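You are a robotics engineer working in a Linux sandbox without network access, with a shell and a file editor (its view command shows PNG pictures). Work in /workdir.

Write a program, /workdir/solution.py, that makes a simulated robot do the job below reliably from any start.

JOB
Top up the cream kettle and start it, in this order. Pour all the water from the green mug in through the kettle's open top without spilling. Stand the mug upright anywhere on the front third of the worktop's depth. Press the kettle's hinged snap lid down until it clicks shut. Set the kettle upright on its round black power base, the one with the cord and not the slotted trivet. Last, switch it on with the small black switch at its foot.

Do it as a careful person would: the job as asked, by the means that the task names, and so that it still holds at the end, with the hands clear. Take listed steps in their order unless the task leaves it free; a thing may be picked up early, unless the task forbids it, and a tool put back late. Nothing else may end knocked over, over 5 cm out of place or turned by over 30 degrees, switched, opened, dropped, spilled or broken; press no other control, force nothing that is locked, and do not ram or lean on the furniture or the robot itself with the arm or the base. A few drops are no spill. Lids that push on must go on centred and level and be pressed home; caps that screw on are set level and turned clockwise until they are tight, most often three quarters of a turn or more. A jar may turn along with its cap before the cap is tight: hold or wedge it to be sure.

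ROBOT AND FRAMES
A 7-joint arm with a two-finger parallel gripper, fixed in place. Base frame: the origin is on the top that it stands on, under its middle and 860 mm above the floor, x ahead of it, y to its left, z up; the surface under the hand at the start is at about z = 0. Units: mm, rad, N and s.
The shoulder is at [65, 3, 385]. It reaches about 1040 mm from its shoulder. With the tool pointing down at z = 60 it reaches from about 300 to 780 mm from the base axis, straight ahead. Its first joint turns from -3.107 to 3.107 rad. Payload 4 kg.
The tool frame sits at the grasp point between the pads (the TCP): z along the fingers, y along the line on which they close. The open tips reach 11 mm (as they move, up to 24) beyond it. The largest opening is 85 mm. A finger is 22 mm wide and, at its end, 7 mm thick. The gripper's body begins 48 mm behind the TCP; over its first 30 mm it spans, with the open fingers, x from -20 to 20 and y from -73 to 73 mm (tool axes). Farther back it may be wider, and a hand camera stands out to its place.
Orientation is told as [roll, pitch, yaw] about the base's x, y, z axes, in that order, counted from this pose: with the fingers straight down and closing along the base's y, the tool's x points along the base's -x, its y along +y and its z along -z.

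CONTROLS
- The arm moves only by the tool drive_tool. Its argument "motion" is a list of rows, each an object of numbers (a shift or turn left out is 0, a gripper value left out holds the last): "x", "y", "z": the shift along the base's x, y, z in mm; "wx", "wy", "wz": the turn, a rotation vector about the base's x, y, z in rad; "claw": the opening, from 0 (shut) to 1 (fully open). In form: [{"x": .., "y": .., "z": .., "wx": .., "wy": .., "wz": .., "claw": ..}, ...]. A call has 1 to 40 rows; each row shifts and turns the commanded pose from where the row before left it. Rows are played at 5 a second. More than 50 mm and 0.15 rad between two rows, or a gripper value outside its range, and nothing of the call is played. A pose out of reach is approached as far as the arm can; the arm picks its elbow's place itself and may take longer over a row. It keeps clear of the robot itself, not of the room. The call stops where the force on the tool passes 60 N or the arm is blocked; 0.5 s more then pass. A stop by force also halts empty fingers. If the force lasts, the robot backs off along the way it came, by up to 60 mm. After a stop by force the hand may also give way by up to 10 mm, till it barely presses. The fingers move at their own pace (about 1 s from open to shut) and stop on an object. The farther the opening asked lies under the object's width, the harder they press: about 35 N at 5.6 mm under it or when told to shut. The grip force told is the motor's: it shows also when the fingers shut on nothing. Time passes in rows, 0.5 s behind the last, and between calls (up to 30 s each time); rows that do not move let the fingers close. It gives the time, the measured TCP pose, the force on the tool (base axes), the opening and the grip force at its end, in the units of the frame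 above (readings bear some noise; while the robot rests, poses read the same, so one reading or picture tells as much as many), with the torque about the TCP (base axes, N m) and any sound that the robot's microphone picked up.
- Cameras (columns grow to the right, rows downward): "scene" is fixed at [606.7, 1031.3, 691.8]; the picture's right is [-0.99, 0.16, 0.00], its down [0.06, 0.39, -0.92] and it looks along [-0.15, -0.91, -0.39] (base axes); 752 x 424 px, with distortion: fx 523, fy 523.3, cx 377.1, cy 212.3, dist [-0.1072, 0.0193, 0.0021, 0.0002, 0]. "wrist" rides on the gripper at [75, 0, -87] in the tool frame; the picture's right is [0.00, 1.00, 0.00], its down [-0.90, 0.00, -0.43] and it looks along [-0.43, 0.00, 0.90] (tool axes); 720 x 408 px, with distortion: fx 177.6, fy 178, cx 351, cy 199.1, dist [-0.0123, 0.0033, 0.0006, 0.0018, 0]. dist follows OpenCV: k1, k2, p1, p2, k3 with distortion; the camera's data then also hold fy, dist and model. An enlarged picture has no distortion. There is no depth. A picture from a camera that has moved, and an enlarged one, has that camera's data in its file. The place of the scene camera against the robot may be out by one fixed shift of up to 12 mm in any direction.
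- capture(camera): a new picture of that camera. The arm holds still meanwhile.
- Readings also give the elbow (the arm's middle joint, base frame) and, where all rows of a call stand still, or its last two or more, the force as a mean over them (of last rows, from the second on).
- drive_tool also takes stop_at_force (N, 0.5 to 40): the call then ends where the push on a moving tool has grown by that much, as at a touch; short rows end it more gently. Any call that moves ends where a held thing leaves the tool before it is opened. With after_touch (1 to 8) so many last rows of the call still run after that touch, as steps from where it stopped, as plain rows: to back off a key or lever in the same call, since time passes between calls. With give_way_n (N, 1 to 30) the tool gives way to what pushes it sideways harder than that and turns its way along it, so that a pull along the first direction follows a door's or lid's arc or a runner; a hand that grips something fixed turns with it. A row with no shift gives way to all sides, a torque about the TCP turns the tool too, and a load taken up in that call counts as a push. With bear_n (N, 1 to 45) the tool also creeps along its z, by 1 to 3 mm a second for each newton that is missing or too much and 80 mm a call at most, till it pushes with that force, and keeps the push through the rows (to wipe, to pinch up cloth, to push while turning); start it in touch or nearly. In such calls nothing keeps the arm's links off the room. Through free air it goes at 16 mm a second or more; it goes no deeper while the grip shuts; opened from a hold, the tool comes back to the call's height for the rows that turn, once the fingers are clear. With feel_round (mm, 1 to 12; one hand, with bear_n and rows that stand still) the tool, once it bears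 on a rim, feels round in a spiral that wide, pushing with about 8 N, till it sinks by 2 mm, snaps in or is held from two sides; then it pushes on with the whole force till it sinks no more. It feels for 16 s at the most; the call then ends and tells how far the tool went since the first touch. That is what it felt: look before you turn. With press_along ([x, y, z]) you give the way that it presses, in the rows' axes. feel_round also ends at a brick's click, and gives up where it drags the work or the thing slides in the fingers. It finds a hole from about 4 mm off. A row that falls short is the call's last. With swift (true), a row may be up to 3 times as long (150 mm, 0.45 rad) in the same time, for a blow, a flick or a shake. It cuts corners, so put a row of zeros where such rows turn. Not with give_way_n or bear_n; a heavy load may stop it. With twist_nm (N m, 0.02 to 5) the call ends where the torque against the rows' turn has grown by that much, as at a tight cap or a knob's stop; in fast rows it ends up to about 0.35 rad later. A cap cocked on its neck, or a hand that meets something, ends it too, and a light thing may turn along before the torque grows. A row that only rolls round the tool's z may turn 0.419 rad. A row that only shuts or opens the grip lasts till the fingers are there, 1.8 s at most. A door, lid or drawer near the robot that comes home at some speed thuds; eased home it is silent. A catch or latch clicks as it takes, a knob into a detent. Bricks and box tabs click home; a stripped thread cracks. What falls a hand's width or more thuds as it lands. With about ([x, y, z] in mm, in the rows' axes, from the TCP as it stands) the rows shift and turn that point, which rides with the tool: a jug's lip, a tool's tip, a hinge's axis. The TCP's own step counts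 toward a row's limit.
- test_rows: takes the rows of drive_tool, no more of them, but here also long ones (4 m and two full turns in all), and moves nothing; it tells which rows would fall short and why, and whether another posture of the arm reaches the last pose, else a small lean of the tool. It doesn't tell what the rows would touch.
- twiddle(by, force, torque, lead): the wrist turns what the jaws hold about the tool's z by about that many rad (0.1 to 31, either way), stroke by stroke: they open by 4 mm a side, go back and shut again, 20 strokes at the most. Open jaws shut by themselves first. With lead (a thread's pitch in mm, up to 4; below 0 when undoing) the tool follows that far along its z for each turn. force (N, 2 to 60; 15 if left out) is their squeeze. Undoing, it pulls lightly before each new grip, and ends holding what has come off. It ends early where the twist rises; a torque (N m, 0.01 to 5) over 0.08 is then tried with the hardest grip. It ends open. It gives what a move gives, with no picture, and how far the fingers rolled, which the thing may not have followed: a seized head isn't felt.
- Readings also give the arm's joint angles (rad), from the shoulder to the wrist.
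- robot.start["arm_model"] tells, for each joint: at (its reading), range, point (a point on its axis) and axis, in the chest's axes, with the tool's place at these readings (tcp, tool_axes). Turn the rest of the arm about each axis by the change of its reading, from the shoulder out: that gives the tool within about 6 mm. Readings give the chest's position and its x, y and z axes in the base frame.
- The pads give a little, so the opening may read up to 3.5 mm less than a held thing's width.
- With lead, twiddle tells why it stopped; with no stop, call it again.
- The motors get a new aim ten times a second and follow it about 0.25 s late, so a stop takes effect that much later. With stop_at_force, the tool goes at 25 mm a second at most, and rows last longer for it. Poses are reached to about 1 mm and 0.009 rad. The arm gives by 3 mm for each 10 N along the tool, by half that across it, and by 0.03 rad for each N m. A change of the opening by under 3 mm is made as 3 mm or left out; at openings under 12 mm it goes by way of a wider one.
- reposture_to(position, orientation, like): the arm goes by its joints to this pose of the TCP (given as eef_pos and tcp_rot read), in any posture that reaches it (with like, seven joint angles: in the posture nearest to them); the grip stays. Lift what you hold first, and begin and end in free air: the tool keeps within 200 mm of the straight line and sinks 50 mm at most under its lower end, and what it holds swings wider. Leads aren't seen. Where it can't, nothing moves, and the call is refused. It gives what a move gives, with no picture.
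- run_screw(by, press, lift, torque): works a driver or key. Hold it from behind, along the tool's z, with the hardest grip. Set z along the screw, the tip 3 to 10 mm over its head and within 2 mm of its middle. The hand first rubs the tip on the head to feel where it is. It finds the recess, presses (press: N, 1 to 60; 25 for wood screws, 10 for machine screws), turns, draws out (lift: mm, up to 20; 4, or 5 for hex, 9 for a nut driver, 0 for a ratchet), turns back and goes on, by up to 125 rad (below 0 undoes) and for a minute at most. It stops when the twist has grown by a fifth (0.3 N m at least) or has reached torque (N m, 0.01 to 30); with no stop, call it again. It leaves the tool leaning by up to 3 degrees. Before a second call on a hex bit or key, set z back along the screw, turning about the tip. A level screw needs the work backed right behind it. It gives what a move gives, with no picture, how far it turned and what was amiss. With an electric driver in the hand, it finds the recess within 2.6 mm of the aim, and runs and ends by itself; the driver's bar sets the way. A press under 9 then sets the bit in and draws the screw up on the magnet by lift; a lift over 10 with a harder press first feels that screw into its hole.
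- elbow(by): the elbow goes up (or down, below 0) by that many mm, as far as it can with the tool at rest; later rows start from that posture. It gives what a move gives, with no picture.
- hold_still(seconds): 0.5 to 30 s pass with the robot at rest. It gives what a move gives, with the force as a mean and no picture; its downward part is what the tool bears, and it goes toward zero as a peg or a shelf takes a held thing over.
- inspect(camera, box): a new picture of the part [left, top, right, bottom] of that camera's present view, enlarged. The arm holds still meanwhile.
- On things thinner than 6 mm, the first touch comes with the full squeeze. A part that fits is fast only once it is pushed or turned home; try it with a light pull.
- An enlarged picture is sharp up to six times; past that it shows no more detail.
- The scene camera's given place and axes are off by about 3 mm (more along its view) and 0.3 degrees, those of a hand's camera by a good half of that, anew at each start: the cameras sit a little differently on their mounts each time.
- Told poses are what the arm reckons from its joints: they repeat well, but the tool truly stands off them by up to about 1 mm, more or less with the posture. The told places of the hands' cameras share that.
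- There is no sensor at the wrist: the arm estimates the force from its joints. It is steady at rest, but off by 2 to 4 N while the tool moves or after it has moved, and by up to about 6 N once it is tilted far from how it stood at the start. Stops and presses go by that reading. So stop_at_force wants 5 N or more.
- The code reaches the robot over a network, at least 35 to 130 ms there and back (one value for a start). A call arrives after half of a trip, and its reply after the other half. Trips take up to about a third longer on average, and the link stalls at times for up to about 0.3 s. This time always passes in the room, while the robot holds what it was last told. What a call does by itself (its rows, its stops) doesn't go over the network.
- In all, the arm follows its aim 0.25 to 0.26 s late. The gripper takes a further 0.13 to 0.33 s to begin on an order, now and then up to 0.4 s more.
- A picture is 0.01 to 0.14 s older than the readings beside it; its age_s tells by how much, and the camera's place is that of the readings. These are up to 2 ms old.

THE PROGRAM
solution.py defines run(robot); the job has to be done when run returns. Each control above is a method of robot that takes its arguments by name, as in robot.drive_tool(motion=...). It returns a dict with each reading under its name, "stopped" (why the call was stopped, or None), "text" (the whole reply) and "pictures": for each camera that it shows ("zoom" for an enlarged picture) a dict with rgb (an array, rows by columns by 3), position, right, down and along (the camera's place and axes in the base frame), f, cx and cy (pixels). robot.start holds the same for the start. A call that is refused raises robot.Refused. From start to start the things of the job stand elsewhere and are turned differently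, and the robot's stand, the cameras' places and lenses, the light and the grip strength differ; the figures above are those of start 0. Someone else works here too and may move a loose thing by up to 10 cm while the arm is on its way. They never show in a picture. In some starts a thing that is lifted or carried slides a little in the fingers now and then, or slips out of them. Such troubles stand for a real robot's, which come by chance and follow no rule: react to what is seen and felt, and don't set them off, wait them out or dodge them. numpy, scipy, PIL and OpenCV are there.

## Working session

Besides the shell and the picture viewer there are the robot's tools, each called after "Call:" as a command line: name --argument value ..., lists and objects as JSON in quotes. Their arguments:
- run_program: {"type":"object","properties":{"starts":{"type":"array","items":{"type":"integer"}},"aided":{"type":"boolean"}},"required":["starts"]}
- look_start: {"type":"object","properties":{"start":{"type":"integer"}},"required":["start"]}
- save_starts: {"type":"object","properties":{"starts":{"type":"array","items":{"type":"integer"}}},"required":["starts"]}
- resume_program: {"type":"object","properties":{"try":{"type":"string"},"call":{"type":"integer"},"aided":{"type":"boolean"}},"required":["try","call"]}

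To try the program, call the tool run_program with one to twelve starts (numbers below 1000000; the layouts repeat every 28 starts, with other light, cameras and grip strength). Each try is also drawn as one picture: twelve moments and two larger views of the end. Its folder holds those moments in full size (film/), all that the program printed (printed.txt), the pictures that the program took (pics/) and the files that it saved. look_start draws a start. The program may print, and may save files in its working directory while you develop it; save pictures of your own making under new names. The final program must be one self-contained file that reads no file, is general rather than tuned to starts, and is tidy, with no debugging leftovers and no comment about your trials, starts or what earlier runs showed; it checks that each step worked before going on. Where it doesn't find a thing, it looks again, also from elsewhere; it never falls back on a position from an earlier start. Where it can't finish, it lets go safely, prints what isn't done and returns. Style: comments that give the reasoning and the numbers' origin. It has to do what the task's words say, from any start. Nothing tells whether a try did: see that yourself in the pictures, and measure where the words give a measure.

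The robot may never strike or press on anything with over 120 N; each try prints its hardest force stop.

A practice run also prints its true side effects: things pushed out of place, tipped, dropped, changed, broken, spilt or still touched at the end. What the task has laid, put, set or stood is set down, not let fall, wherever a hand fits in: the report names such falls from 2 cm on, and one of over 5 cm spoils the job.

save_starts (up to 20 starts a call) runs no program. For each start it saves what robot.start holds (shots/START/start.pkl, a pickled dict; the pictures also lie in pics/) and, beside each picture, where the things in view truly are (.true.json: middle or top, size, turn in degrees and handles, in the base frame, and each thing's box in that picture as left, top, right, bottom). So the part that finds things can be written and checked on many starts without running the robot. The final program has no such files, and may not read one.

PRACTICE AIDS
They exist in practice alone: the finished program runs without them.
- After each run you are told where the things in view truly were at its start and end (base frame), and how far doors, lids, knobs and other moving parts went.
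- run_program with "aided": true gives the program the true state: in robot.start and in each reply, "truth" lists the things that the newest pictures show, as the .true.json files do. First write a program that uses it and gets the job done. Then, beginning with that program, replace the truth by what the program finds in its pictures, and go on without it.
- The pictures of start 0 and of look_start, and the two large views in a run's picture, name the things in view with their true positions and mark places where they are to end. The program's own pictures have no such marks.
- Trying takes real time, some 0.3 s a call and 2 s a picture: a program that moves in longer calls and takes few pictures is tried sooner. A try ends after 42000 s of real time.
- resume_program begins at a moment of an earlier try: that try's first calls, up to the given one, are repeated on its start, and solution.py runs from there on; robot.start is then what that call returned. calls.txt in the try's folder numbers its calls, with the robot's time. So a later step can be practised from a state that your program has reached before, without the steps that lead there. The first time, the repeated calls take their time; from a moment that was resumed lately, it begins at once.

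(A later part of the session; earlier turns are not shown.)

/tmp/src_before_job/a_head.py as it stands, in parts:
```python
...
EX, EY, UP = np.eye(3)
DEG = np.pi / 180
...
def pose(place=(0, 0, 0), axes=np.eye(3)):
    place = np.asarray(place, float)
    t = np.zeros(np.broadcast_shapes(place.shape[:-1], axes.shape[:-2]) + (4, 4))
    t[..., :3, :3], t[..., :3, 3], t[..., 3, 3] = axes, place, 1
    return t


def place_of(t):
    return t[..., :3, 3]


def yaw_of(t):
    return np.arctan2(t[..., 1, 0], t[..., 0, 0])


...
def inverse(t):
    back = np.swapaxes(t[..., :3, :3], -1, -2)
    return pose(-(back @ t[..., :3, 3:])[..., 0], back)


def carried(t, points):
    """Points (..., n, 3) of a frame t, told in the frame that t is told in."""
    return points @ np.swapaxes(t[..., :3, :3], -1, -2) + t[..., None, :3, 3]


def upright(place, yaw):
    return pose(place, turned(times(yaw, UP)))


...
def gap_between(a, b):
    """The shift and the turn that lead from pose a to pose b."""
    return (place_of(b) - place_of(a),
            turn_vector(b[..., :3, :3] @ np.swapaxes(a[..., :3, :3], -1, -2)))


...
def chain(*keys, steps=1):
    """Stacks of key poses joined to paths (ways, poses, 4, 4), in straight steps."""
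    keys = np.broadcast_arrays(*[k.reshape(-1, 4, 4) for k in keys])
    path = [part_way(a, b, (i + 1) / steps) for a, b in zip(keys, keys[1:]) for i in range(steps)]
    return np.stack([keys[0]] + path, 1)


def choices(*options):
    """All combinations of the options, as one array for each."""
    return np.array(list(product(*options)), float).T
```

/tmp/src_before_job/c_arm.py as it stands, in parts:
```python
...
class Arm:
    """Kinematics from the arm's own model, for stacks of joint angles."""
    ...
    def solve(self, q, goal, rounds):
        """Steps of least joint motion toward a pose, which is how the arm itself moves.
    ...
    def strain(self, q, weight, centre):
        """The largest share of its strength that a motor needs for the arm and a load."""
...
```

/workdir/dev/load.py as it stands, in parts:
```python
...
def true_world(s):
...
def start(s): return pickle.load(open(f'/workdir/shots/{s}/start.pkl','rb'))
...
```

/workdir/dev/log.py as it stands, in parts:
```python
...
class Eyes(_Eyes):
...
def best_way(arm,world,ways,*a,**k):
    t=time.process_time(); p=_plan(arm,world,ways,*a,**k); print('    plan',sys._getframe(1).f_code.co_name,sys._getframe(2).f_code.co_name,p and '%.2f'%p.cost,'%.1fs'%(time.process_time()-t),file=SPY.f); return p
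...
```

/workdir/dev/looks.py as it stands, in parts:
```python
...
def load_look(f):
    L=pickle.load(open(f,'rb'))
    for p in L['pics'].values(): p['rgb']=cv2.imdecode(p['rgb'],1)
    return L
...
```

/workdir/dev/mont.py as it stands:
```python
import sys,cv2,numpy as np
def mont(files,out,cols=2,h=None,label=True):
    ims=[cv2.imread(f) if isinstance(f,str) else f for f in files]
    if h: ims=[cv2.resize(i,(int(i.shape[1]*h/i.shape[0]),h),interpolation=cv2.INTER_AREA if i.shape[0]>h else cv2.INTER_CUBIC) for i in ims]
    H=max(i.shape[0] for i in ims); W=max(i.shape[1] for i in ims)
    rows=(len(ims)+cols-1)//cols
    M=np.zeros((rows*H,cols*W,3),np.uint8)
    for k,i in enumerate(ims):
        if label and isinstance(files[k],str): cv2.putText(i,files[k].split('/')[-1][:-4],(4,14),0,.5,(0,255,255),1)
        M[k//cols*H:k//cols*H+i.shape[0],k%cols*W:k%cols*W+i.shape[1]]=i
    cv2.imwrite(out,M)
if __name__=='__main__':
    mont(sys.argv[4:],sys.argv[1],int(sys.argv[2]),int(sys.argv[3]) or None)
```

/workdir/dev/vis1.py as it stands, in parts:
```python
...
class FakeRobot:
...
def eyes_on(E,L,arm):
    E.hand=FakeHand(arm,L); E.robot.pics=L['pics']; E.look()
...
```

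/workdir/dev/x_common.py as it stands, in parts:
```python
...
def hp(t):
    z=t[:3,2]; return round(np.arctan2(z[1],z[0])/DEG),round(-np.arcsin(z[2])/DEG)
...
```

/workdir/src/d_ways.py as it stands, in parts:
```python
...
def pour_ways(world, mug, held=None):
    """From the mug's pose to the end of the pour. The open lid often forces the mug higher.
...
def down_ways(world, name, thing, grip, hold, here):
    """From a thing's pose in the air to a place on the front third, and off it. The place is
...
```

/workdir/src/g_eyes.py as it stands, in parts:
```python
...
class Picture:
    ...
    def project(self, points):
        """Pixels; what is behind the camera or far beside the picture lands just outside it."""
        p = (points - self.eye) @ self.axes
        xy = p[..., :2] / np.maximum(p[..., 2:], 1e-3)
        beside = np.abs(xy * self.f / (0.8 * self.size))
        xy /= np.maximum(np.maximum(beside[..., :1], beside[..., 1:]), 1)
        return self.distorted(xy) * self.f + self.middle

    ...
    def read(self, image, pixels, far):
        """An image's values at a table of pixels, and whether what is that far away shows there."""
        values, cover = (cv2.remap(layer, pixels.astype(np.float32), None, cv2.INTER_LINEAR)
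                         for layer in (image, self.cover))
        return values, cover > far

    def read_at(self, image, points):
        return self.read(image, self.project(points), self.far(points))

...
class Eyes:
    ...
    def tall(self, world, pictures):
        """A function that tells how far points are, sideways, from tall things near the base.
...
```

```bash
cd /workdir && sed -n '/LOOK 7 /,/TROUBLE/p' runs/021_start530/spy.txt | cut -c1-200 | head -14; echo ==== 522; grep -v "LOOK\|find base\|room\|plan make_r\|plan plan view" runs/021_start522/spy.txt | grep -B7 -A5 TROUBLE | cut -c1-220
```

```text
    LOOK 7 call 25 pour>check_hold>look
    in_hand mug at [759  95 250] chg [1 1 0] [ 1 -1  0] ERR [0 2 3] [ 2 -2  2] q 0.25 [2115   78] 0.1s tilt 46
  26 pour drive 48.9 [757  27 269] F [ 3 -5 -8] w 77.2 21   [(mug, [[755, 49, 269], 166, 100])]
  27 run hold_ 51.9 [757  27 269] F [ 3 -5 -8] w 77.2 21   [(mug, [[755, 49, 270], 166, 100])]
    LOOK 8 call 29 run>pour>look
    in_hand mug at [786  90 274] chg [ 26   1 -23] [-13  12 -13] ERR [-1  1  1] [1 1 0] q 0.30 [2337  310] 0.1s tilt 100
    TROUBLE the mug was not tipped far enough to be empty
==== 522
    plan plan pour 1.64 0.2s
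  20 pour drive 37.6 [663  58 401] F [-2 -2  0] w 78.8 20   [(mug, [[657, 73, 381], 112, 0])]
  21 look captu [(mug, [[657, 74, 381], 112, 0])]
  22 look captu [(mug, [[657, 74, 382], 112, 0])]
    in_hand mug at [664  56 334] chg [0 0 0] [0 0 0] ERR [0 0 0] [ 0 -1  2] q 0.31 [2105  157] 0.1s tilt 1
  23 pour drive 41.3 [662  62 395] F [-1 -1 -3] w 78.8 20   [(mug, [[659, 84, 383], 113, 32])]
    in_hand mug at [665  98 336] chg [ 10  -9 -10] [-9 -4 -6] ERR [-1  5  3] [4 1 0] q 0.30 [2115  250] 0.1s tilt 36
    TROUBLE the mug has slid in the fingers
  26 retreat drive 44.4 [661  60 402] F [-3 -2 -2] w 78.8 20   [(mug, [[661, 67, 378], 112, 14])]
    in_hand mug at [676  40 337] chg [ 2 -5  2] [-4 -1  1] ERR [4 1 1] [ 2 -4  2] q 0.35 [2140  165] 0.1s tilt 15
    plan plan put_down 1.45 0.2s
  29 put_down drive 49.9 [361  -6 406] F [ 0  0 -4] w 78.8 20   [(mug, [[371, 2, 384], 38, 1])]
  30 put_down drive 54.8 [290 -19  94] F [-2  0 -2] w 78.8 20   [(mug, [[302, -15, 72], 22, 1])]
--
    in_hand kettle at [662 -16 164] chg [ 2 -2 -4] [ 1 -1 -3] ERR [-1 -2 -1] [ 0 -1  0] q 0.26 [3108 1317] 0.1s tilt 8
    plan plan seat_kettle 1.71 0.0s
  145 seat_kett drive 269.9 [ 711 -527  280] F [ -2   0 -10] w 43.3 20   [(kettle, [[791, -499, 236], -168, 8])]
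  146 look captu [(kettle, [[791, -498, 236], -167, 8])]
  147 look captu [(kettle, [[791, -497, 236], -167, 8])]
    in_hand kettle at [ 808 -490  136] chg [ -3 -10  -5] [ 3  3 -9] ERR [-1 -5  0] [-1  0 -1] q 0.27 [3360  795] 0.7s tilt 8
  148 carry drive 274.2 [ 700 -531  152] F [-2  0 -3] w 41.2 20 stopped in row 11: the arm was blocked; the commanded pose i  [(kettle, [[778, -487, 118], -157, 3])]
    TROUBLE a move was stopped: stopped in row 11: the arm was blocked; the commanded pose is now the measured one
    in_hand kettle at [ 805 -473   20] chg [-4  7 -1] [1 1 3] ERR [ 0 -3  0] [-1  0  0] q 0.22 [3311  810] 2.0s tilt 2
    plan plan put_down 2.62 1.3s
  151 put_down drive 280.2 [ 674 -526  169] F [-2  1 -5] w 41.2 19 stopped in row 9: the arm was blocked; the commanded pose is  [(kettle, [[750, -484, 126], -159, 8])]
    TROUBLE a move was stopped: stopped in row 9: the arm was blocked; the commanded pose is now the measured one
  152 look captu [(kettle, [[749, -485, 126], -159, 8])]
    in_hand kettle at [ 766 -470   26] chg [ 4 -5  0] [-1 -1 -2] ERR [ 0 -2  0] [0 0 0] q 0.25 [3381  821] 0.1s tilt 7
    plan plan put_down 1.70 0.6s
  154 put_down drive 290.5 [557 -41 155] F [-4 -1 -7] w 41.2 20   [(kettle, [[643, -16, 117], -170, 4])]
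  155 look captu [(base, [[816, -483, 17], -158])]
```

```bash
cd /workdir && for s in 511 508; do echo ==== $s; grep -v "LOOK\|find base\|room\|plan plan view" runs/021_start$s/spy.txt | grep -B8 -A1 TROUBLE | cut -c1-170; done; grep -n "LOOK" runs/021_start517/spy.txt | sed -n 30,42p
```

```text
==== 511
  39 grasp drive 99.4 [254 337  83] F [1 3 3] w 85.2 0   
  40 grasp drive 103.6 [286 259  49] F [1 3 2] w 85.2 0   
  41 pour drive 105.5 [285 259  50] F [1 3 3] w 76.8 30   [(mug, [[300, 246, 48], -39, 0])]
  42 pour drive 107.3 [286 260  75] F [ 0  4 -2] w 76.8 30   [(mug, [[300, 248, 73], -39, 0])]
  43 pour drive 111.0 [285 258 384] F [ 1  3 -3] w 76.8 31   [(mug, [[299, 246, 382], -39, 0])]
  44 look captu [(mug, [[299, 245, 382], -39, 0])]
    in_hand mug at [286 253 336] chg [ 0 -1  1] [-2  0 -2] ERR [ 2 -4  1] [-2  0 -1] q 0.24 [2248  492] 1.5s tilt 2
    plan plan pour None 0.4s
    TROUBLE there is no clear way to pour
    in_hand mug at [287 253 335] chg [1 0 0] [ 0  0 -1] ERR [ 2 -4  1] [-2 -1 -1] q 0.25 [2248  505] 1.8s tilt 2
--
  161 grasp drive 371.2 [420 528 183] F [ 1  2 -2] w 46.1 0   
  162 shift drive 372.9 [420 529 184] F [ 1  3 -1] w 23.6 31   [(kettle, [[468, 484, 98], 137, 0])]
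  163 shift drive 379.5 [416 372 187] F [ 2  1 -6] w 23.6 31   [(kettle, [[459, 420, 100], -131, 1])]
  164 shift drive 380.9 [417 373 185] F [ 1  0 -5] w 23.6 30   [(kettle, [[459, 422, 98], -131, 0])]
  165 shift drive 382.7 [416 373 184] F [1 2 1] w 46.4 0   [(kettle, [[459, 423, 98], -131, 0])]
  166 let_go drive 387.0 [421 379 276] F [ 0  2 -2] w 46.4 0   
    find kettle at [481 447   0] chg [ 1 -1  0] [0 0 0] ERR [2 0 0] [0 0 0] q 0.41 [648 453] 0.1s lid 0
    plan plan make_ready 1.59 0.3s
    TROUBLE there is no clear route for the arm
  172 view drive 405.6 [468 332 506] F [ 1  2 -1] w 85.2 0   
==== 508
    plan make_ready pour 1.15 0.1s
    plan make_ready pour 1.82 2.9s
    find mug at [337 -88   0] chg [-4  2  0] [0 0 0] ERR [-2  1  0] [0 0 1] q 0.33 [1432  272] 0.1s lid 82
  17 grasp drive 39.4 [343 -95 156] F [-2  1  0] w 85.1 0   
  18 grasp drive 43.6 [337 -88  65] F [-1  0  0] w 85.1 0   
  19 shift drive 45.4 [337 -88  66] F [-1  0  0] w 78.4 26   
  20 shift drive 47.9 [337 -88  91] F [-1  1 -6] w 77.6 26   [(mug, [[321, -92, 48], -174, 0])]
    in_hand mug at [340 -89   0] chg [  3  -1 -25] [ 0 -2  8] ERR [0 1 0] [ 0 -1  1] q 0.29 [1923  203] 0.1s tilt 1
    TROUBLE the mug has slid in the fingers
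    in_hand mug at [340 -90   0] chg [0 0 0] [0 0 0] ERR [0 0 0] [ 0 -1  1] q 0.34 [1920  202] 0.1s tilt 1
--
    find mug at [335 -57   0] chg [ 1 -2  0] [0 0 1] ERR [ 1 -3  0] [0 0 0] q 0.44 [744 153] 0.1s lid 82
  65 grasp drive 133.6 [321  31  83] F [1 2 2] w 85.1 0   
  66 grasp drive 137.8 [334 -53  50] F [0 1 3] w 85.1 0   
  67 pour drive 140.1 [334 -53  50] F [0 0 3] w 76.5 27   
  68 pour drive 141.9 [334 -52  76] F [ 0  1 -1] w 76.5 26   [(mug, [[322, -68, 70], -133, 1])]
  69 pour drive 145.5 [334 -53 385] F [ 0  1 -2] w 76.5 27   [(mug, [[322, -68, 380], -133, 1])]
    in_hand mug at [337 -58 333] chg [ 2 -1 -2] [-2 -2 -2] ERR [ 1 -3  0] [-2 -1  0] q 0.27 [2214   88] 0.1s tilt 3
    plan plan pour None 1.0s
    TROUBLE there is no clear way to pour
    in_hand mug at [337 -58 333] chg [ 0 -1  0] [0 0 1] ERR [ 1 -4  0] [-2 -1  0] q 0.27 [2190   87] 0.1s tilt 3
164:    LOOK 30 call 151 shift>come_to>look
173:    LOOK 31 call 160 make_ready>shift>look
176:    LOOK 32 call 168 seat_kettle>come_to>look
183:    LOOK 33 call 175 seat_kettle>check_hold>look
189:    LOOK 34 call 178 seat_kettle>check_hold>look
194:    LOOK 35 call 181 seat_kettle>check_hold>look
202:    LOOK 36 call 185 run>free_hand>look
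208:    LOOK 37 call 188 free_hand>put_down>look
219:    LOOK 38 call 204 run>run>survey
221:    LOOK 39 call 206 run>survey>look
225:    LOOK 40 call 212 seat_kettle>find_base>look
228:    LOOK 41 call 217 seat_kettle>find_base>look
263:    LOOK 42 call 222 run>run>survey
```

```bash
cd /workdir && export OMP_NUM_THREADS=1 OPENBLAS_NUM_THREADS=1 && cat > dev/r0.py <<'EOF'
exec(open('/workdir/dev/vis1.py').read())
def LK(run,s,n): return load_look(f'/workdir/runs/{run:03d}_start{s}/look{n:02d}.pkl')
def world_of(L,s,k=0):
    c=[c for c in L['calls'] if c[0] in('find','in_hand')][k]; w=true_world(s); w.__dict__.update(c[5]); return w,c
def nlooks(run,s): return len(glob.glob(f'/workdir/runs/{run:03d}_start{s}/look*.pkl'))
EOF
cat > dev/r1.py <<'EOF'
exec(open('/workdir/dev/r0.py').read())
import mont
for s in (522,510,530,511,515,508,513,516,519,520,521,517):
    arm=Arm(start(s%28)); o=[s]
    for n in range(1,nlooks(21,s)+1):
        L=LK(21,s,n); c=[c for c in L['calls'] if c[0]=='in_hand' and c[1]=='kettle' and c[4] is not None]
        if c and c[0][4][2,3]>15: o+=['%d:%.1f(z%d)'%(n,36*arm.strain(L['q'],15,place_of(c[0][4]@pose(60*UP))),c[0][4][2,3])]
    print(*o)
for s,a,b in((530,7,8),(522,6,7)):
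    A,B=LK(21,s,a),LK(21,s,b); h=[inverse(L['tool'])@[c for c in L['calls'] if c[0]=='in_hand'][0][4] for L in(A,B)]
    d=gap_between(h[0]@pose(48*UP),h[1]@pose(48*UP)); print(s,'in tool frame',d[0].round(),(d[1]/DEG).round())
ims=[]
for s,n in((517,34),(517,35),(517,36),(530,7),(530,8)):
    L=LK(21,s,n); ims.append(L['pics']['wrist']['rgb'][:,:,::-1].copy())
    P=Picture(L['pics']['scene'],128); c=P.project(place_of(L['tool'])).astype(int); c=np.clip(c,[110,70],[640,350]); ims.append(cv2.resize(P.rgb[c[1]-62:c[1]+62,c[0]-110:c[0]+110,::-1],(720,408),interpolation=cv2.INTER_CUBIC))
mont.mont([(255*(i/255.)**.7).astype(np.uint8) for i in ims],'/tmp/a.png',2,340)
EOF
python dev/r1.py
```

```text
522 28:30.4(z164) 29:35.5(z135) 30:38.7(z20) 31:36.9(z25) 32:26.7(z18) 38:20.0(z151) 39:34.3(z148) 40:34.6(z67)
510 21:20.0(z137) 22:35.3(z148) 23:35.3(z65)
530 39:32.2(z156) 40:32.2(z155) 41:31.5(z24) 49:28.3(z157) 50:33.7(z141) 51:35.0(z69)
511 36:28.0(z137) 37:33.3(z144) 38:32.7(z66)
515 20:15.5(z132) 21:34.2(z149) 22:33.5(z68)
508 35:32.5(z155) 36:31.9(z145) 37:32.2(z67)
513 20:15.5(z140) 21:32.4(z146) 22:32.5(z70)
516 18:28.8(z128) 19:31.7(z149) 20:32.7(z69)
519 21:27.8(z158) 22:33.4(z139) 23:32.6(z69)
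520 20:32.4(z143) 21:31.1(z144) 22:32.0(z69)
521 18:30.7(z136) 19:33.2(z147) 20:33.1(z67)
517 33:32.2(z136) 34:33.7(z143) 35:32.6(z74) 36:34.0(z43)
530 in tool frame [16. -0.  6.] [-3. 21.  5.]
522 in tool frame [ 5. -1.  5.] [ 0. 11.  3.]
```

View /tmp/a.png

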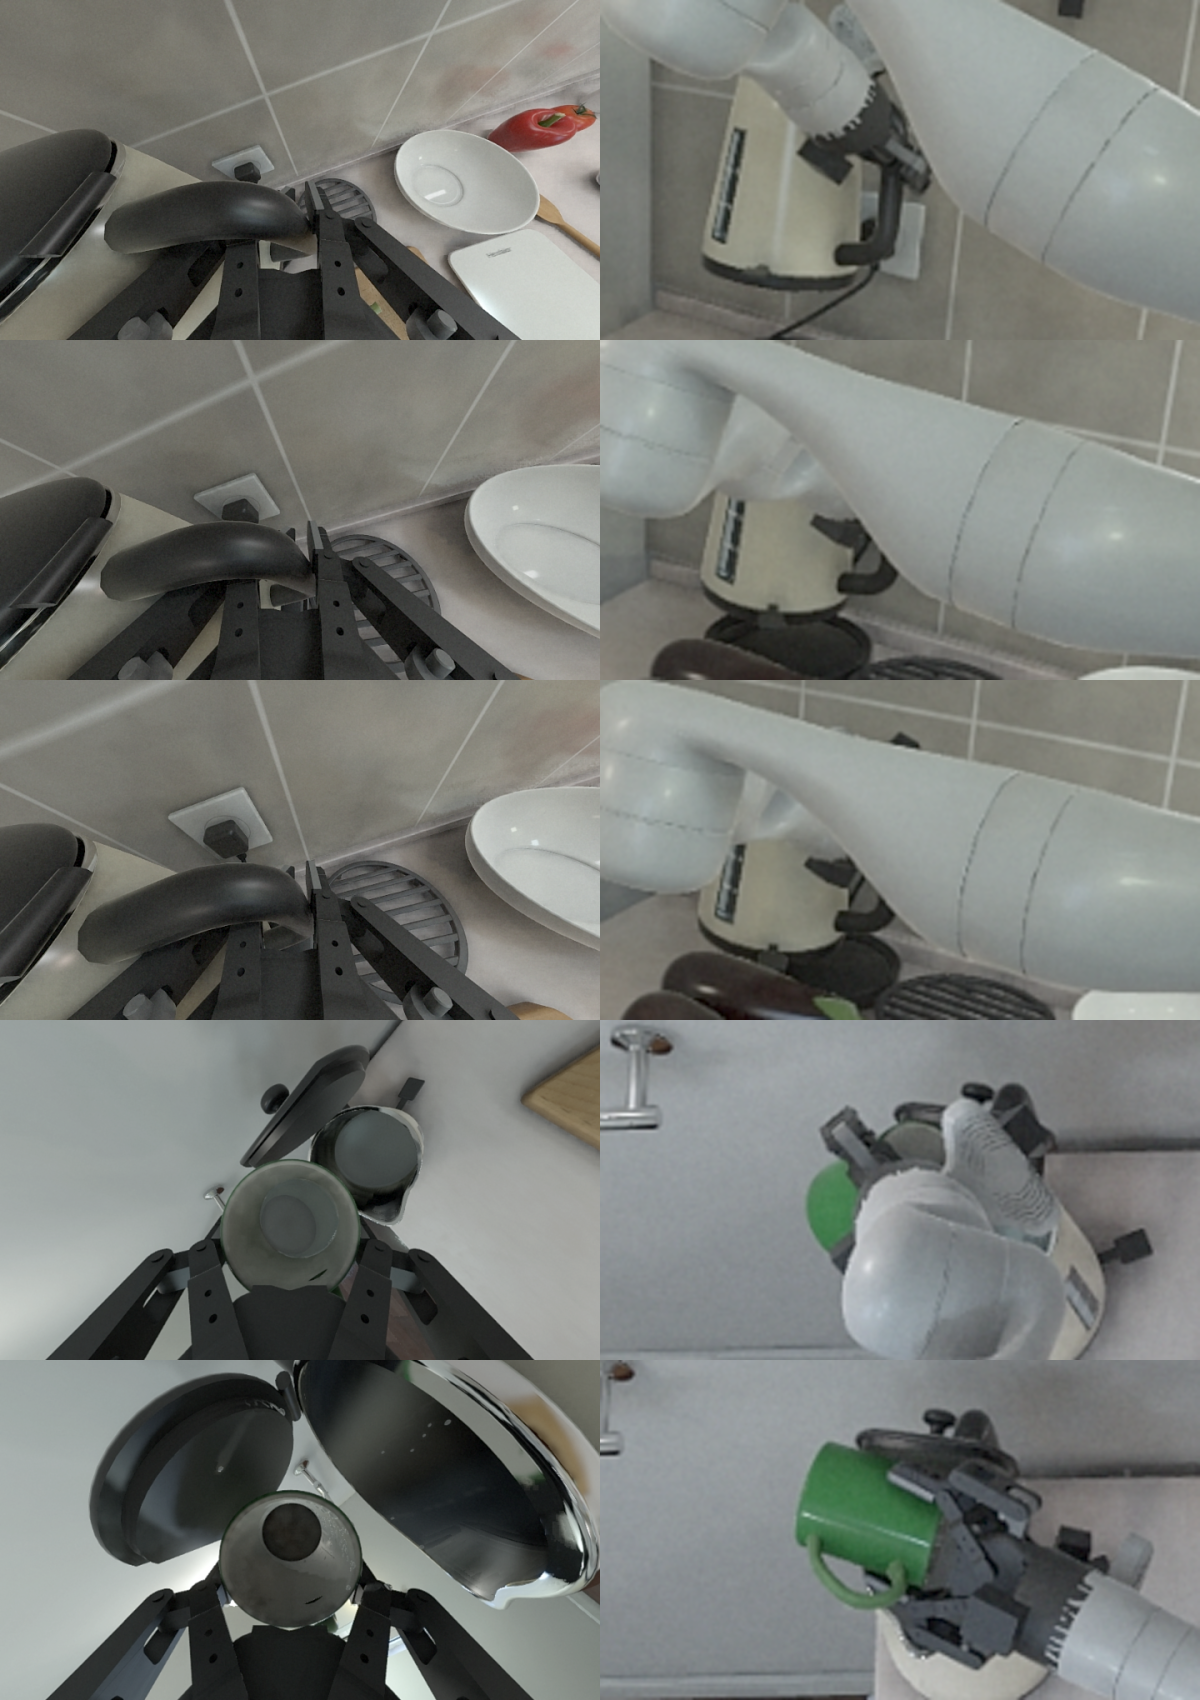

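```bash
cd /workdir && export OMP_NUM_THREADS=1 OPENBLAS_NUM_THREADS=1 && cat > dev/r2.py <<'EOF'
exec(open('/workdir/dev/r0.py').read())
import mont
ims=[]; W=true_world(517)
for n in range(1,45):
    L=LK(21,517,n)
    if 'find_base' in L['by'] and (n<20 or n in(40,41)) :
      for cam in (('wrist','scene') if n in(41,) or len(ims)==1 else ('wrist',)):
        P=Picture(L['pics'][cam],128); c=P.project(place_of(W.base)+[-20,-20,40]).astype(int); r=70 if cam=='wrist' else 60
        im=cv2.resize(P.rgb[max(c[1]-r,0):c[1]+r,c[0]-r:c[0]+r,::-1],(560,560),interpolation=cv2.INTER_CUBIC); ims.append((255*(im/255.)**.6).astype(np.uint8)); print(n,cam,P.eye.round(),[(k,v.get('centre'),v.get('size')) for k,v in L['T'].items() if 'cord' in k])
mont.mont(ims,'/tmp/a.png',3,None)
EOF
python dev/r2.py
```

```text
18 wrist [ 340. -360.  511.] []
19 wrist [ 709. -415.  510.] [('kettle base cord', [707.0, -536.0, 66.0], None)]
19 scene [ 78. 543. 626.] [('kettle base cord', [707.0, -536.0, 66.0], None)]
40 wrist [ 457. -194.  511.] []
41 wrist [ 687. -419.  431.] [('kettle base cord', [690.0, -539.0, 60.0], None)]
41 scene [ 78. 543. 626.] [('kettle base cord', [690.0, -539.0, 60.0], None)]
```

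View /tmp/a.png

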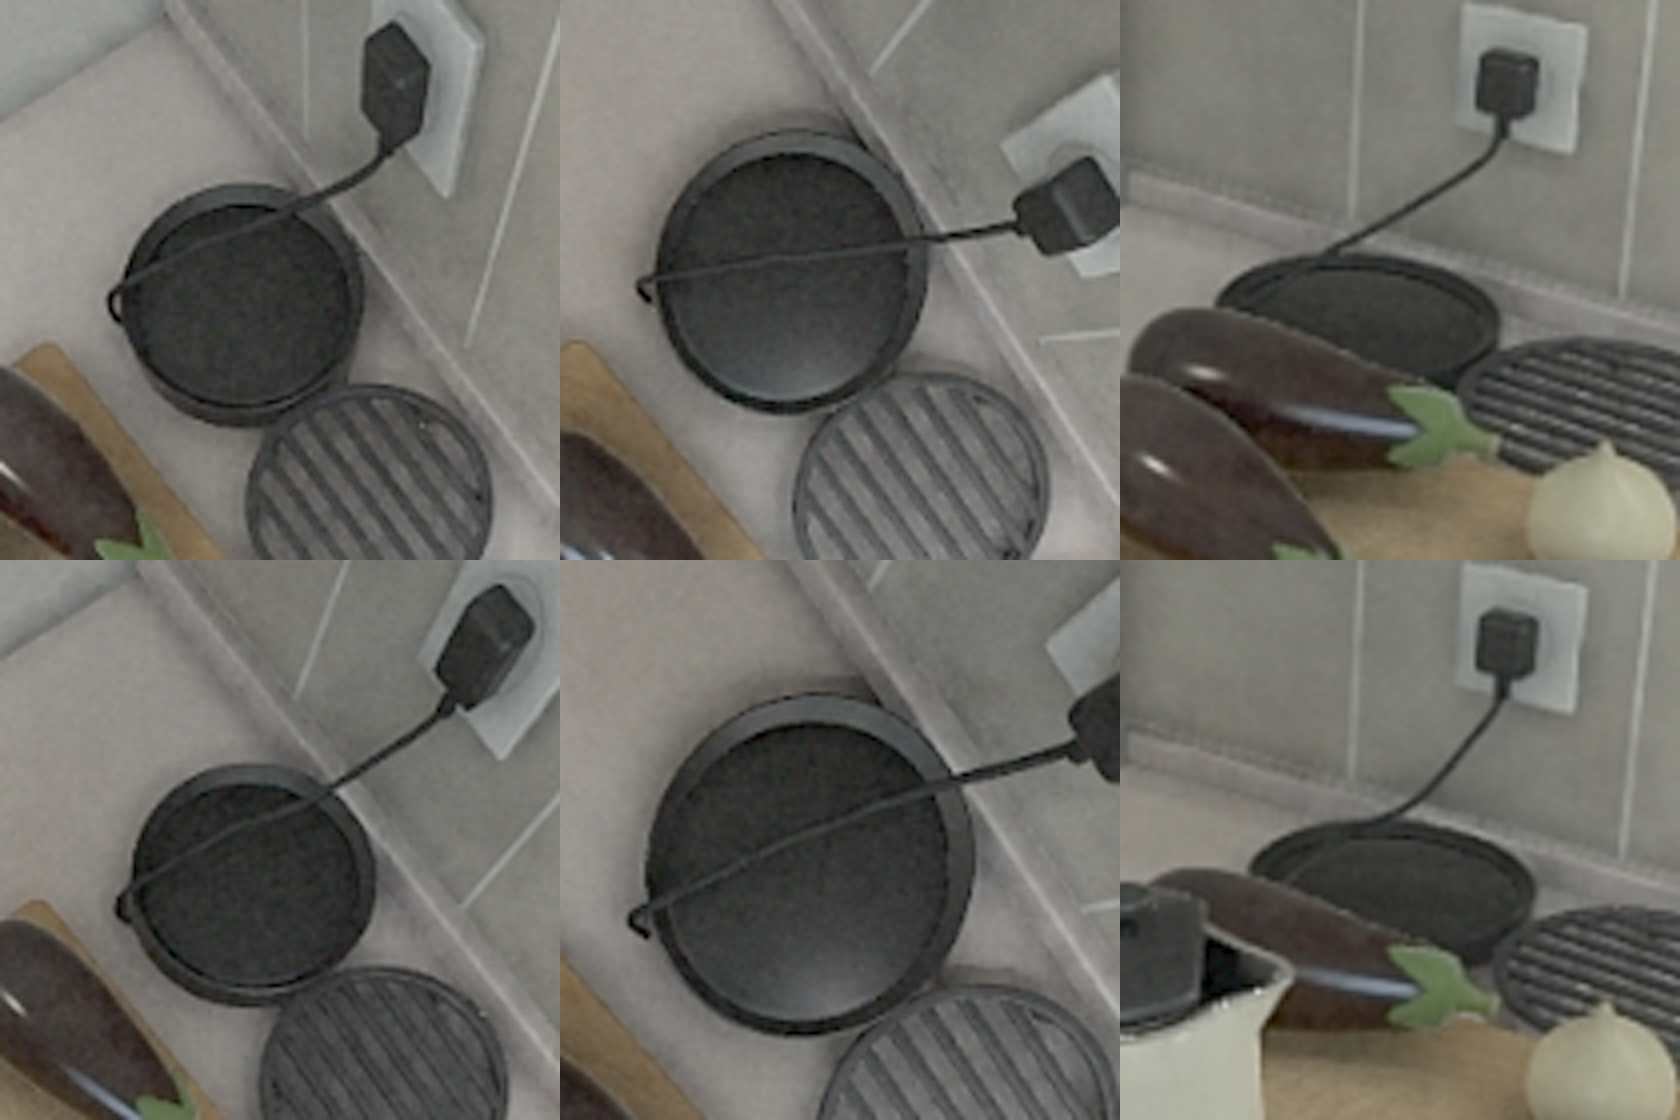

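```bash
cd /workdir && export OMP_NUM_THREADS=1 OPENBLAS_NUM_THREADS=1 && cat > dev/r3.py <<'EOF'
exec(open('/workdir/dev/r0.py').read())
import mont
s=517; arm=Arm(start(s%28)); L=LK(21,s,36); w,c=world_of(L,s); thing=c[4]
E=Eyes(FakeRobot(),None); E.whites=L['state']['whites']; Ps=[]
fb=[n for n in range(1,36) if 'find_base' in LK(21,s,n)['by']][-2:]
for n in fb: eyes_on(E,LK(21,s,n),arm); Ps.append(E.pictures[0])
w.tall=f=E.tall(w,Ps)
g=carried(w.room,choices(np.arange(-620,0,2),np.arange(-750,-130,2),[55]).T).reshape(310,310,3); ims=[]
for P in Ps:
    im=np.clip(P.read_at(P.rgb,g)[0][...,::-1]*1.5,0,255).astype(np.uint8); m=np.uint8(f(g)<0); im[m>cv2.erode(m,None)]=(0,0,255); ims.append(im)
ims.append(LK(21,s,37)['pics']['scene']['rgb'][150:,100:500,::-1].copy()); ims.append(LK(21,s,40)['pics']['wrist']['rgb'][:,150:600,::-1].copy())
mont.mont(ims,'/tmp/a.png',4,400)
hold=inverse(thing)@L['tool']; grip=WRENCH_GRIPS[np.argmin([np.linalg.norm(gap_between(g,hold)[1]) for g in WRENCH_GRIPS])]
p=best_way(arm,w,down_ways(w,'kettle',thing,grip,hold,True),L['q'],L['q']); print(p.cost)
q=L['q']
for T in np.concatenate(p.paths[:3]): q=arm.solve(q,T,4)[0]; k=T@inverse(hold); print(place_of(k).round(),round(yaw_of(k)/DEG),'%.1f'%(36*arm.strain(q,15,place_of(k)+60*UP)),end=' | ')
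EOF
python dev/r3.py; grep -A3 "^18[5-6]" runs/021_start517/calls.txt | cut -c1-300 | head
```

```text
1.0726103438276329
[ 716. -526.   79.] -178 34.0 | [ 716. -526.  114.] -178 34.1 | [ 716. -526.  150.] -178 34.2 | [ 716. -526.  150.] -178 34.2 | [ 719. -484.  150.] -178 32.6 | [ 723. -442.  150.] -178 31.3 | [ 726. -400.  150.] -178 30.1 | [ 730. -358.  150.] -178 29.2 | [ 733. -317.  150.] -178 28.5 | [ 737. -275.  150.] -178 28.0 | [ 740. -233.  150.] -178 27.8 | [ 744. -191.  150.] -178 27.8 | [ 747. -149.  150.] -178 28.1 | [ 751. -107.  150.] -178 28.7 | [754. -65. 150.] -178 29.5 | [758. -23. 150.] -178 30.5 | [758. -23. 150.] -178 30.5 | [758. -23. 119.] -178 30.6 | [758. -23.  88.] -178 30.7 | [758. -23.  56.] -178 30.8 | [758. -23.  25.] -178 30.9 | 185 321.4 s capture
186 332.6 s drive_tool
187 332.7 s capture
188 332.7 s capture
189 337.0 s drive_tool
```

View /tmp/a.png

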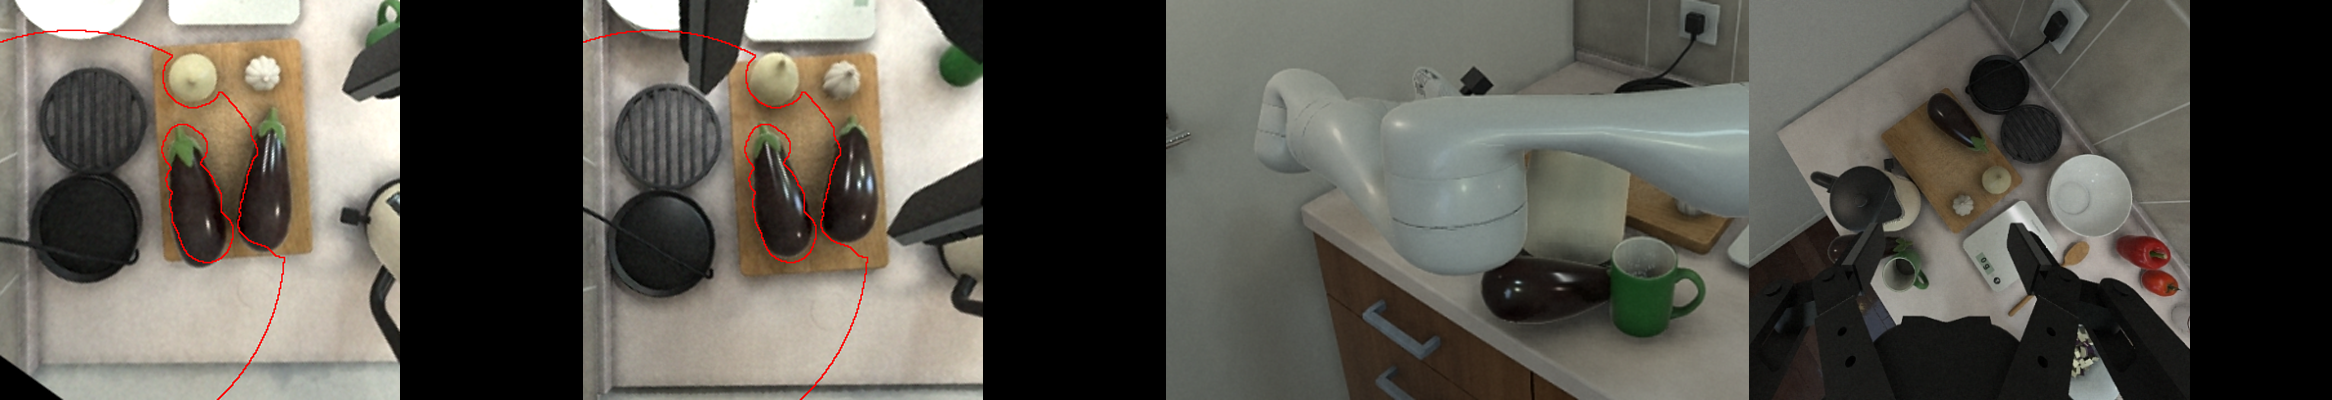

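```bash
cd /workdir && export OMP_NUM_THREADS=1 OPENBLAS_NUM_THREADS=1 && cat > dev/r4.py <<'EOF'
exec(open('/workdir/dev/r0.py').read())
s=522; arm=Arm(start(s%28)); L=LK(21,s,29); w,c=world_of(L,s); hold=inverse(c[4])@L['tool']; print('yaw now',yaw_of(c[4])/DEG,L['q'])
for yaw in (-170,-165,-160,-155,-150):
    k=upright(place_of(w.base)+67*UP,yaw*DEG); q=arm.solve(L['q'],k@hold,8)[0]; print(yaw,'%.1f'%(36*arm.strain(q,15,place_of(k)+60*UP)),end=' | ')
print()
for s in (511,508):
    arm=Arm(start(s%28))
    for n in range(1,20):
        L=LK(21,s,n)
        if L['by'][-3:]==['pour','check_hold','look']: break
    w,c=world_of(L,s); thing=c[4]; hold=inverse(thing)@L['tool']; g0=inverse(c[2])@L['tool']
    print(s,n,'q',L['q'],'grip',hp(g0),hp(hold))
    for nm,t,h in(('meas',thing,hold),('grip',c[2],g0)):
        ways=pour_ways(w,t,h); p=best_way(arm,w,ways,L['q'],L['q']); p2=best_way(arm,w,ways,None,L['q']); print(nm,p and p.cost,'| free posture',p2 and (p2.cost,p2.posture))
EOF
python dev/r4.py; grep "plan.*pour" runs/021_start511/spy.txt | head -8;  grep "plan.*pour" runs/021_start508/spy.txt | head -14
```

```text
yaw now -168.03897406805532 [ 0.09  1.47  1.46  1.26 -1.33  0.3  -0.57]
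-170 34.6 | -165 37.6 | -160 34.5 | -155 35.2 | -150 36.1 | 
511 8 q [ 1.63  0.79  0.49  1.49  0.46  1.82 -2.4 ] grip (-30, 22) (-28, 24)
    plan make_ready pour None 4.3s
    plan make_ready pour 0.27 0.1s
    plan make_ready pour None 4.4s
    plan make_ready pour 0.29 0.1s
    plan make_ready pour None 3.1s
    plan make_ready pour 0.61 0.1s
    plan make_ready pour 2.42 3.8s
    plan make_ready pour 0.25 0.1s
    plan make_ready pour None 10.7s
    plan make_ready pour 1.15 0.1s
    plan make_ready pour 1.82 2.9s
    plan make_ready pour None 11.9s
    plan make_ready pour 0.92 0.1s
    plan make_ready pour 1.73 3.1s
    plan plan pour None 1.0s
    plan make_ready pour 1.67 3.4s
    plan plan pour 1.54 0.9sTraceback (most recent call last):
  File "/workdir/dev/r4.py", line 14, in <module>
    ways=pour_ways(w,t,h); p=best_way(arm,w,ways,L['q'],L['q']); p2=best_way(arm,w,ways,None,L['q']); print(nm,p and p.cost,'| free posture',p2 and (p2.cost,p2.posture))
                             ~~~~~~~~^^^^^^^^^^^^^^^^^^^^^^^^^^
  File "/workdir/src/c_arm.py", line 162, in best_way
    room = spare_room(arm, world, legs_of(batch), strict)
  File "/workdir/src/c_arm.py", line 116, in spare_room
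    room = least_gap(lambda p: world.distance(p, leg.touch), path, hand_balls(leg.opening))
  File "/workdir/src/b_shapes.py", line 169, in least_gap
    return (distance(carried(frames, parts[..., :3])) - parts[..., 3]).min(-1)
            ~~~~~~~~^^^^^^^^^^^^^^^^^^^^^^^^^^^^^^^^^
  File "/workdir/src/c_arm.py", line 116, in <lambda>
    room = least_gap(lambda p: world.distance(p, leg.touch), path, hand_balls(leg.opening))
                               ~~~~~~~~~~~~~~^^^^^^^^^^^^^^
  File "/workdir/src/b_shapes.py", line 215, in distance
    meet(p[:, 2] < CLUTTER + 150, self.to_clutter)
    ~~~~^^^^^^^^^^^^^^^^^^^^^^^^^^^^^^^^^^^^^^^^^^
  File "/workdir/src/b_shapes.py", line 204, in meet
    d[near] = np.minimum(d[near], shape(p[near]))
                                  ~~~~~^^^^^^^^^
  File "/workdir/src/b_shapes.py", line 196, in to_clutter
    side = np.maximum(side, self.tall(p))
                            ~~~~~~~~~^^^
  File "<string>", line 16, in tall
  File "/workdir/src/a_head.py", line 74, in place_of
    return t[..., :3, 3]
           ~^^^^^^^^^^^^
TypeError: 'NoneType' object is not subscriptable
```

```bash
cd /workdir && export OMP_NUM_THREADS=1 OPENBLAS_NUM_THREADS=1 && sed -i 's/w.__dict__.update(c\[5\]); return w,c/w.__dict__.update(c[5]); w.tall=w.tall if w.base is not None else None; return w,c/' dev/r0.py && python dev/r4.py | tail -6
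```

```text
511 8 q [ 1.63  0.79  0.49  1.49  0.46  1.82 -2.4 ] grip (-30, 22) (-28, 24)
meas None | free posture (np.float64(2.128990156831787), array([ 1.47,  0.73,  0.21,  1.49,  0.54,  1.87, -2.55]))
grip 2.292579210322206 | free posture (np.float64(2.0540834222087923), array([ 1.51,  0.76,  0.28,  1.48,  0.53,  1.88, -2.5 ]))
508 14 q [ 0.3   0.49 -0.63  2.18 -2.25 -1.75  0.23] grip (50, 22) (51, 24)
meas None | free posture (np.float64(1.6158066875584682), array([ 0.14,  0.52, -0.82,  2.16, -2.24, -1.81,  0.25]))
grip 2.024687333233322 | free posture (np.float64(1.437047017653013), array([ 0.91,  0.4 ,  0.17,  2.2 ,  0.83,  1.48, -2.67]))
```

```bash
cd /workdir && export OMP_NUM_THREADS=1 OPENBLAS_NUM_THREADS=1 && cat > dev/r5.py <<'EOF'
exec(open('/workdir/dev/r0.py').read())
for s in (522,510,530,511,515,508,513,516,519,520,521,517):
    arm=Arm(start(s%28)); prev=None
    for n in range(1,nlooks(21,s)+1):
        L=LK(21,s,n); c=[c for c in L['calls'] if c[0]=='in_hand' and c[1]=='kettle' and c[4] is not None]
        if c and c[0][4][2,3]>15 and L['by'][-3]=='seat_kettle':
            q=L['q']; o=''
            if prev is not None and c[0][4][2,3]<100:
                qq=prev['q']
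                for T in chain(prev['tool'],L['tool'],steps=10)[0]: qq=arm.solve(qq,T,3)[0]
                o='pred err',(qq-q).round(2)
            if np.linalg.norm(place_of(c[0][4])-place_of(true_world(s).base))<250: print(s,n,q,'sing %.2f'%np.hypot(np.sin(q[5]),np.cos(q[4])),'st %.1f'%(36*arm.strain(q,15,place_of(c[0][4]@pose(60*UP)))),*o)
            prev=L
EOF
python dev/r5.py
```

```text
522 29 [ 0.09  1.47  1.46  1.26 -1.33  0.3  -0.57] sing 0.38 st 35.5
522 39 [ 0.14  1.52  1.37  1.34 -0.09  0.02 -1.94] sing 1.00 st 34.3
522 40 [ 0.13  1.76  1.48  1.24 -0.24  0.1  -2.06] sing 0.98 st 34.6 pred err [ 0.   -0.   -0.   -0.    0.03  0.   -0.02]
510 22 [ 0.03  1.5   1.34  1.31 -0.36 -0.02 -1.39] sing 0.93 st 35.3
510 23 [ 0.02  1.7   1.4   1.25 -0.49 -0.01 -1.47] sing 0.88 st 35.3 pred err [ 0.    0.   -0.   -0.    0.02  0.   -0.02]
530 50 [ 0.08  1.34  1.37  1.32 -0.96  0.41 -0.79] sing 0.70 st 33.7
530 51 [-0.01  1.3   1.01  1.4  -1.05  0.02 -0.57] sing 0.50 st 35.0 pred err [ 0.  0.  0. -0. -0.  0.  0.]
511 37 [ 0.8   1.04  0.67  1.48 -1.89 -0.55  0.46] sing 0.61 st 33.3
511 38 [ 0.85  1.24  0.8   1.53 -1.66 -0.39  0.04] sing 0.39 st 32.7 pred err [ 0.    0.    0.   -0.   -0.01  0.    0.01]
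515 21 [-0.07  1.09  0.92  1.36  0.26  0.31 -1.59] sing 1.01 st 34.2
515 22 [-0.01  1.29  1.02  1.44  0.2   0.09 -1.68] sing 0.98 st 33.5 pred err [-0.    0.   -0.   -0.    0.02  0.   -0.02]
508 36 [ 0.09  1.2   1.19  1.4  -0.36  0.38 -1.24] sing 1.00 st 31.9
508 37 [ 0.08  1.35  1.16  1.44 -0.56  0.21 -1.19] sing 0.87 st 32.2 pred err [-0.01 -0.02 -0.03  0.    0.13 -0.01 -0.11]
513 21 [ 0.12  1.36  1.26  1.49  0.52 -0.07 -2.4 ] sing 0.87 st 32.4
513 22 [ 0.13  1.58  1.31  1.43  0.35 -0.03 -2.46] sing 0.94 st 32.5 pred err [ 0.    0.    0.   -0.    0.05  0.   -0.05]
516 19 [ 0.14  1.2   1.06  1.35  0.26  0.54 -1.97] sing 1.09 st 31.7
516 20 [ 0.13  1.36  1.04  1.28  0.23  0.57 -2.08] sing 1.11 st 32.7 pred err [ 0.    0.01  0.01  0.   -0.02 -0.    0.01]
519 22 [ 0.13  1.33  1.34  1.26 -0.52  0.47 -1.21] sing 0.98 st 33.4
519 23 [ 0.18  1.58  1.39  1.31 -0.55  0.32 -1.48] sing 0.91 st 32.6 pred err [ 0.    0.01  0.02  0.   -0.06  0.01  0.05]
520 21 [ 0.09  1.16  1.13  1.5  -0.33  0.2  -1.25] sing 0.97 st 31.1
520 22 [ 0.05  1.28  1.04  1.54 -0.39  0.01 -1.28] sing 0.92 st 32.0 pred err [ 0.   -0.   -0.    0.    0.01  0.   -0.01]
521 19 [ 0.15  1.48  1.47  1.28 -0.65  0.43 -1.21] sing 0.90 st 33.2
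521 20 [ 0.15  1.6   1.41  1.29 -0.72  0.34 -1.3 ] sing 0.82 st 33.1 pred err [ 0.  0.  0. -0. -0.  0.  0.]
517 34 [ 0.01  1.2   1.18  1.17 -0.27  0.77 -1.33] sing 1.19 st 33.7
517 35 [ 0.06  1.43  1.22  1.35 -0.33  0.36 -1.49] sing 1.01 st 32.6 pred err [ 0.  0.  0. -0.  0. -0. -0.]
```

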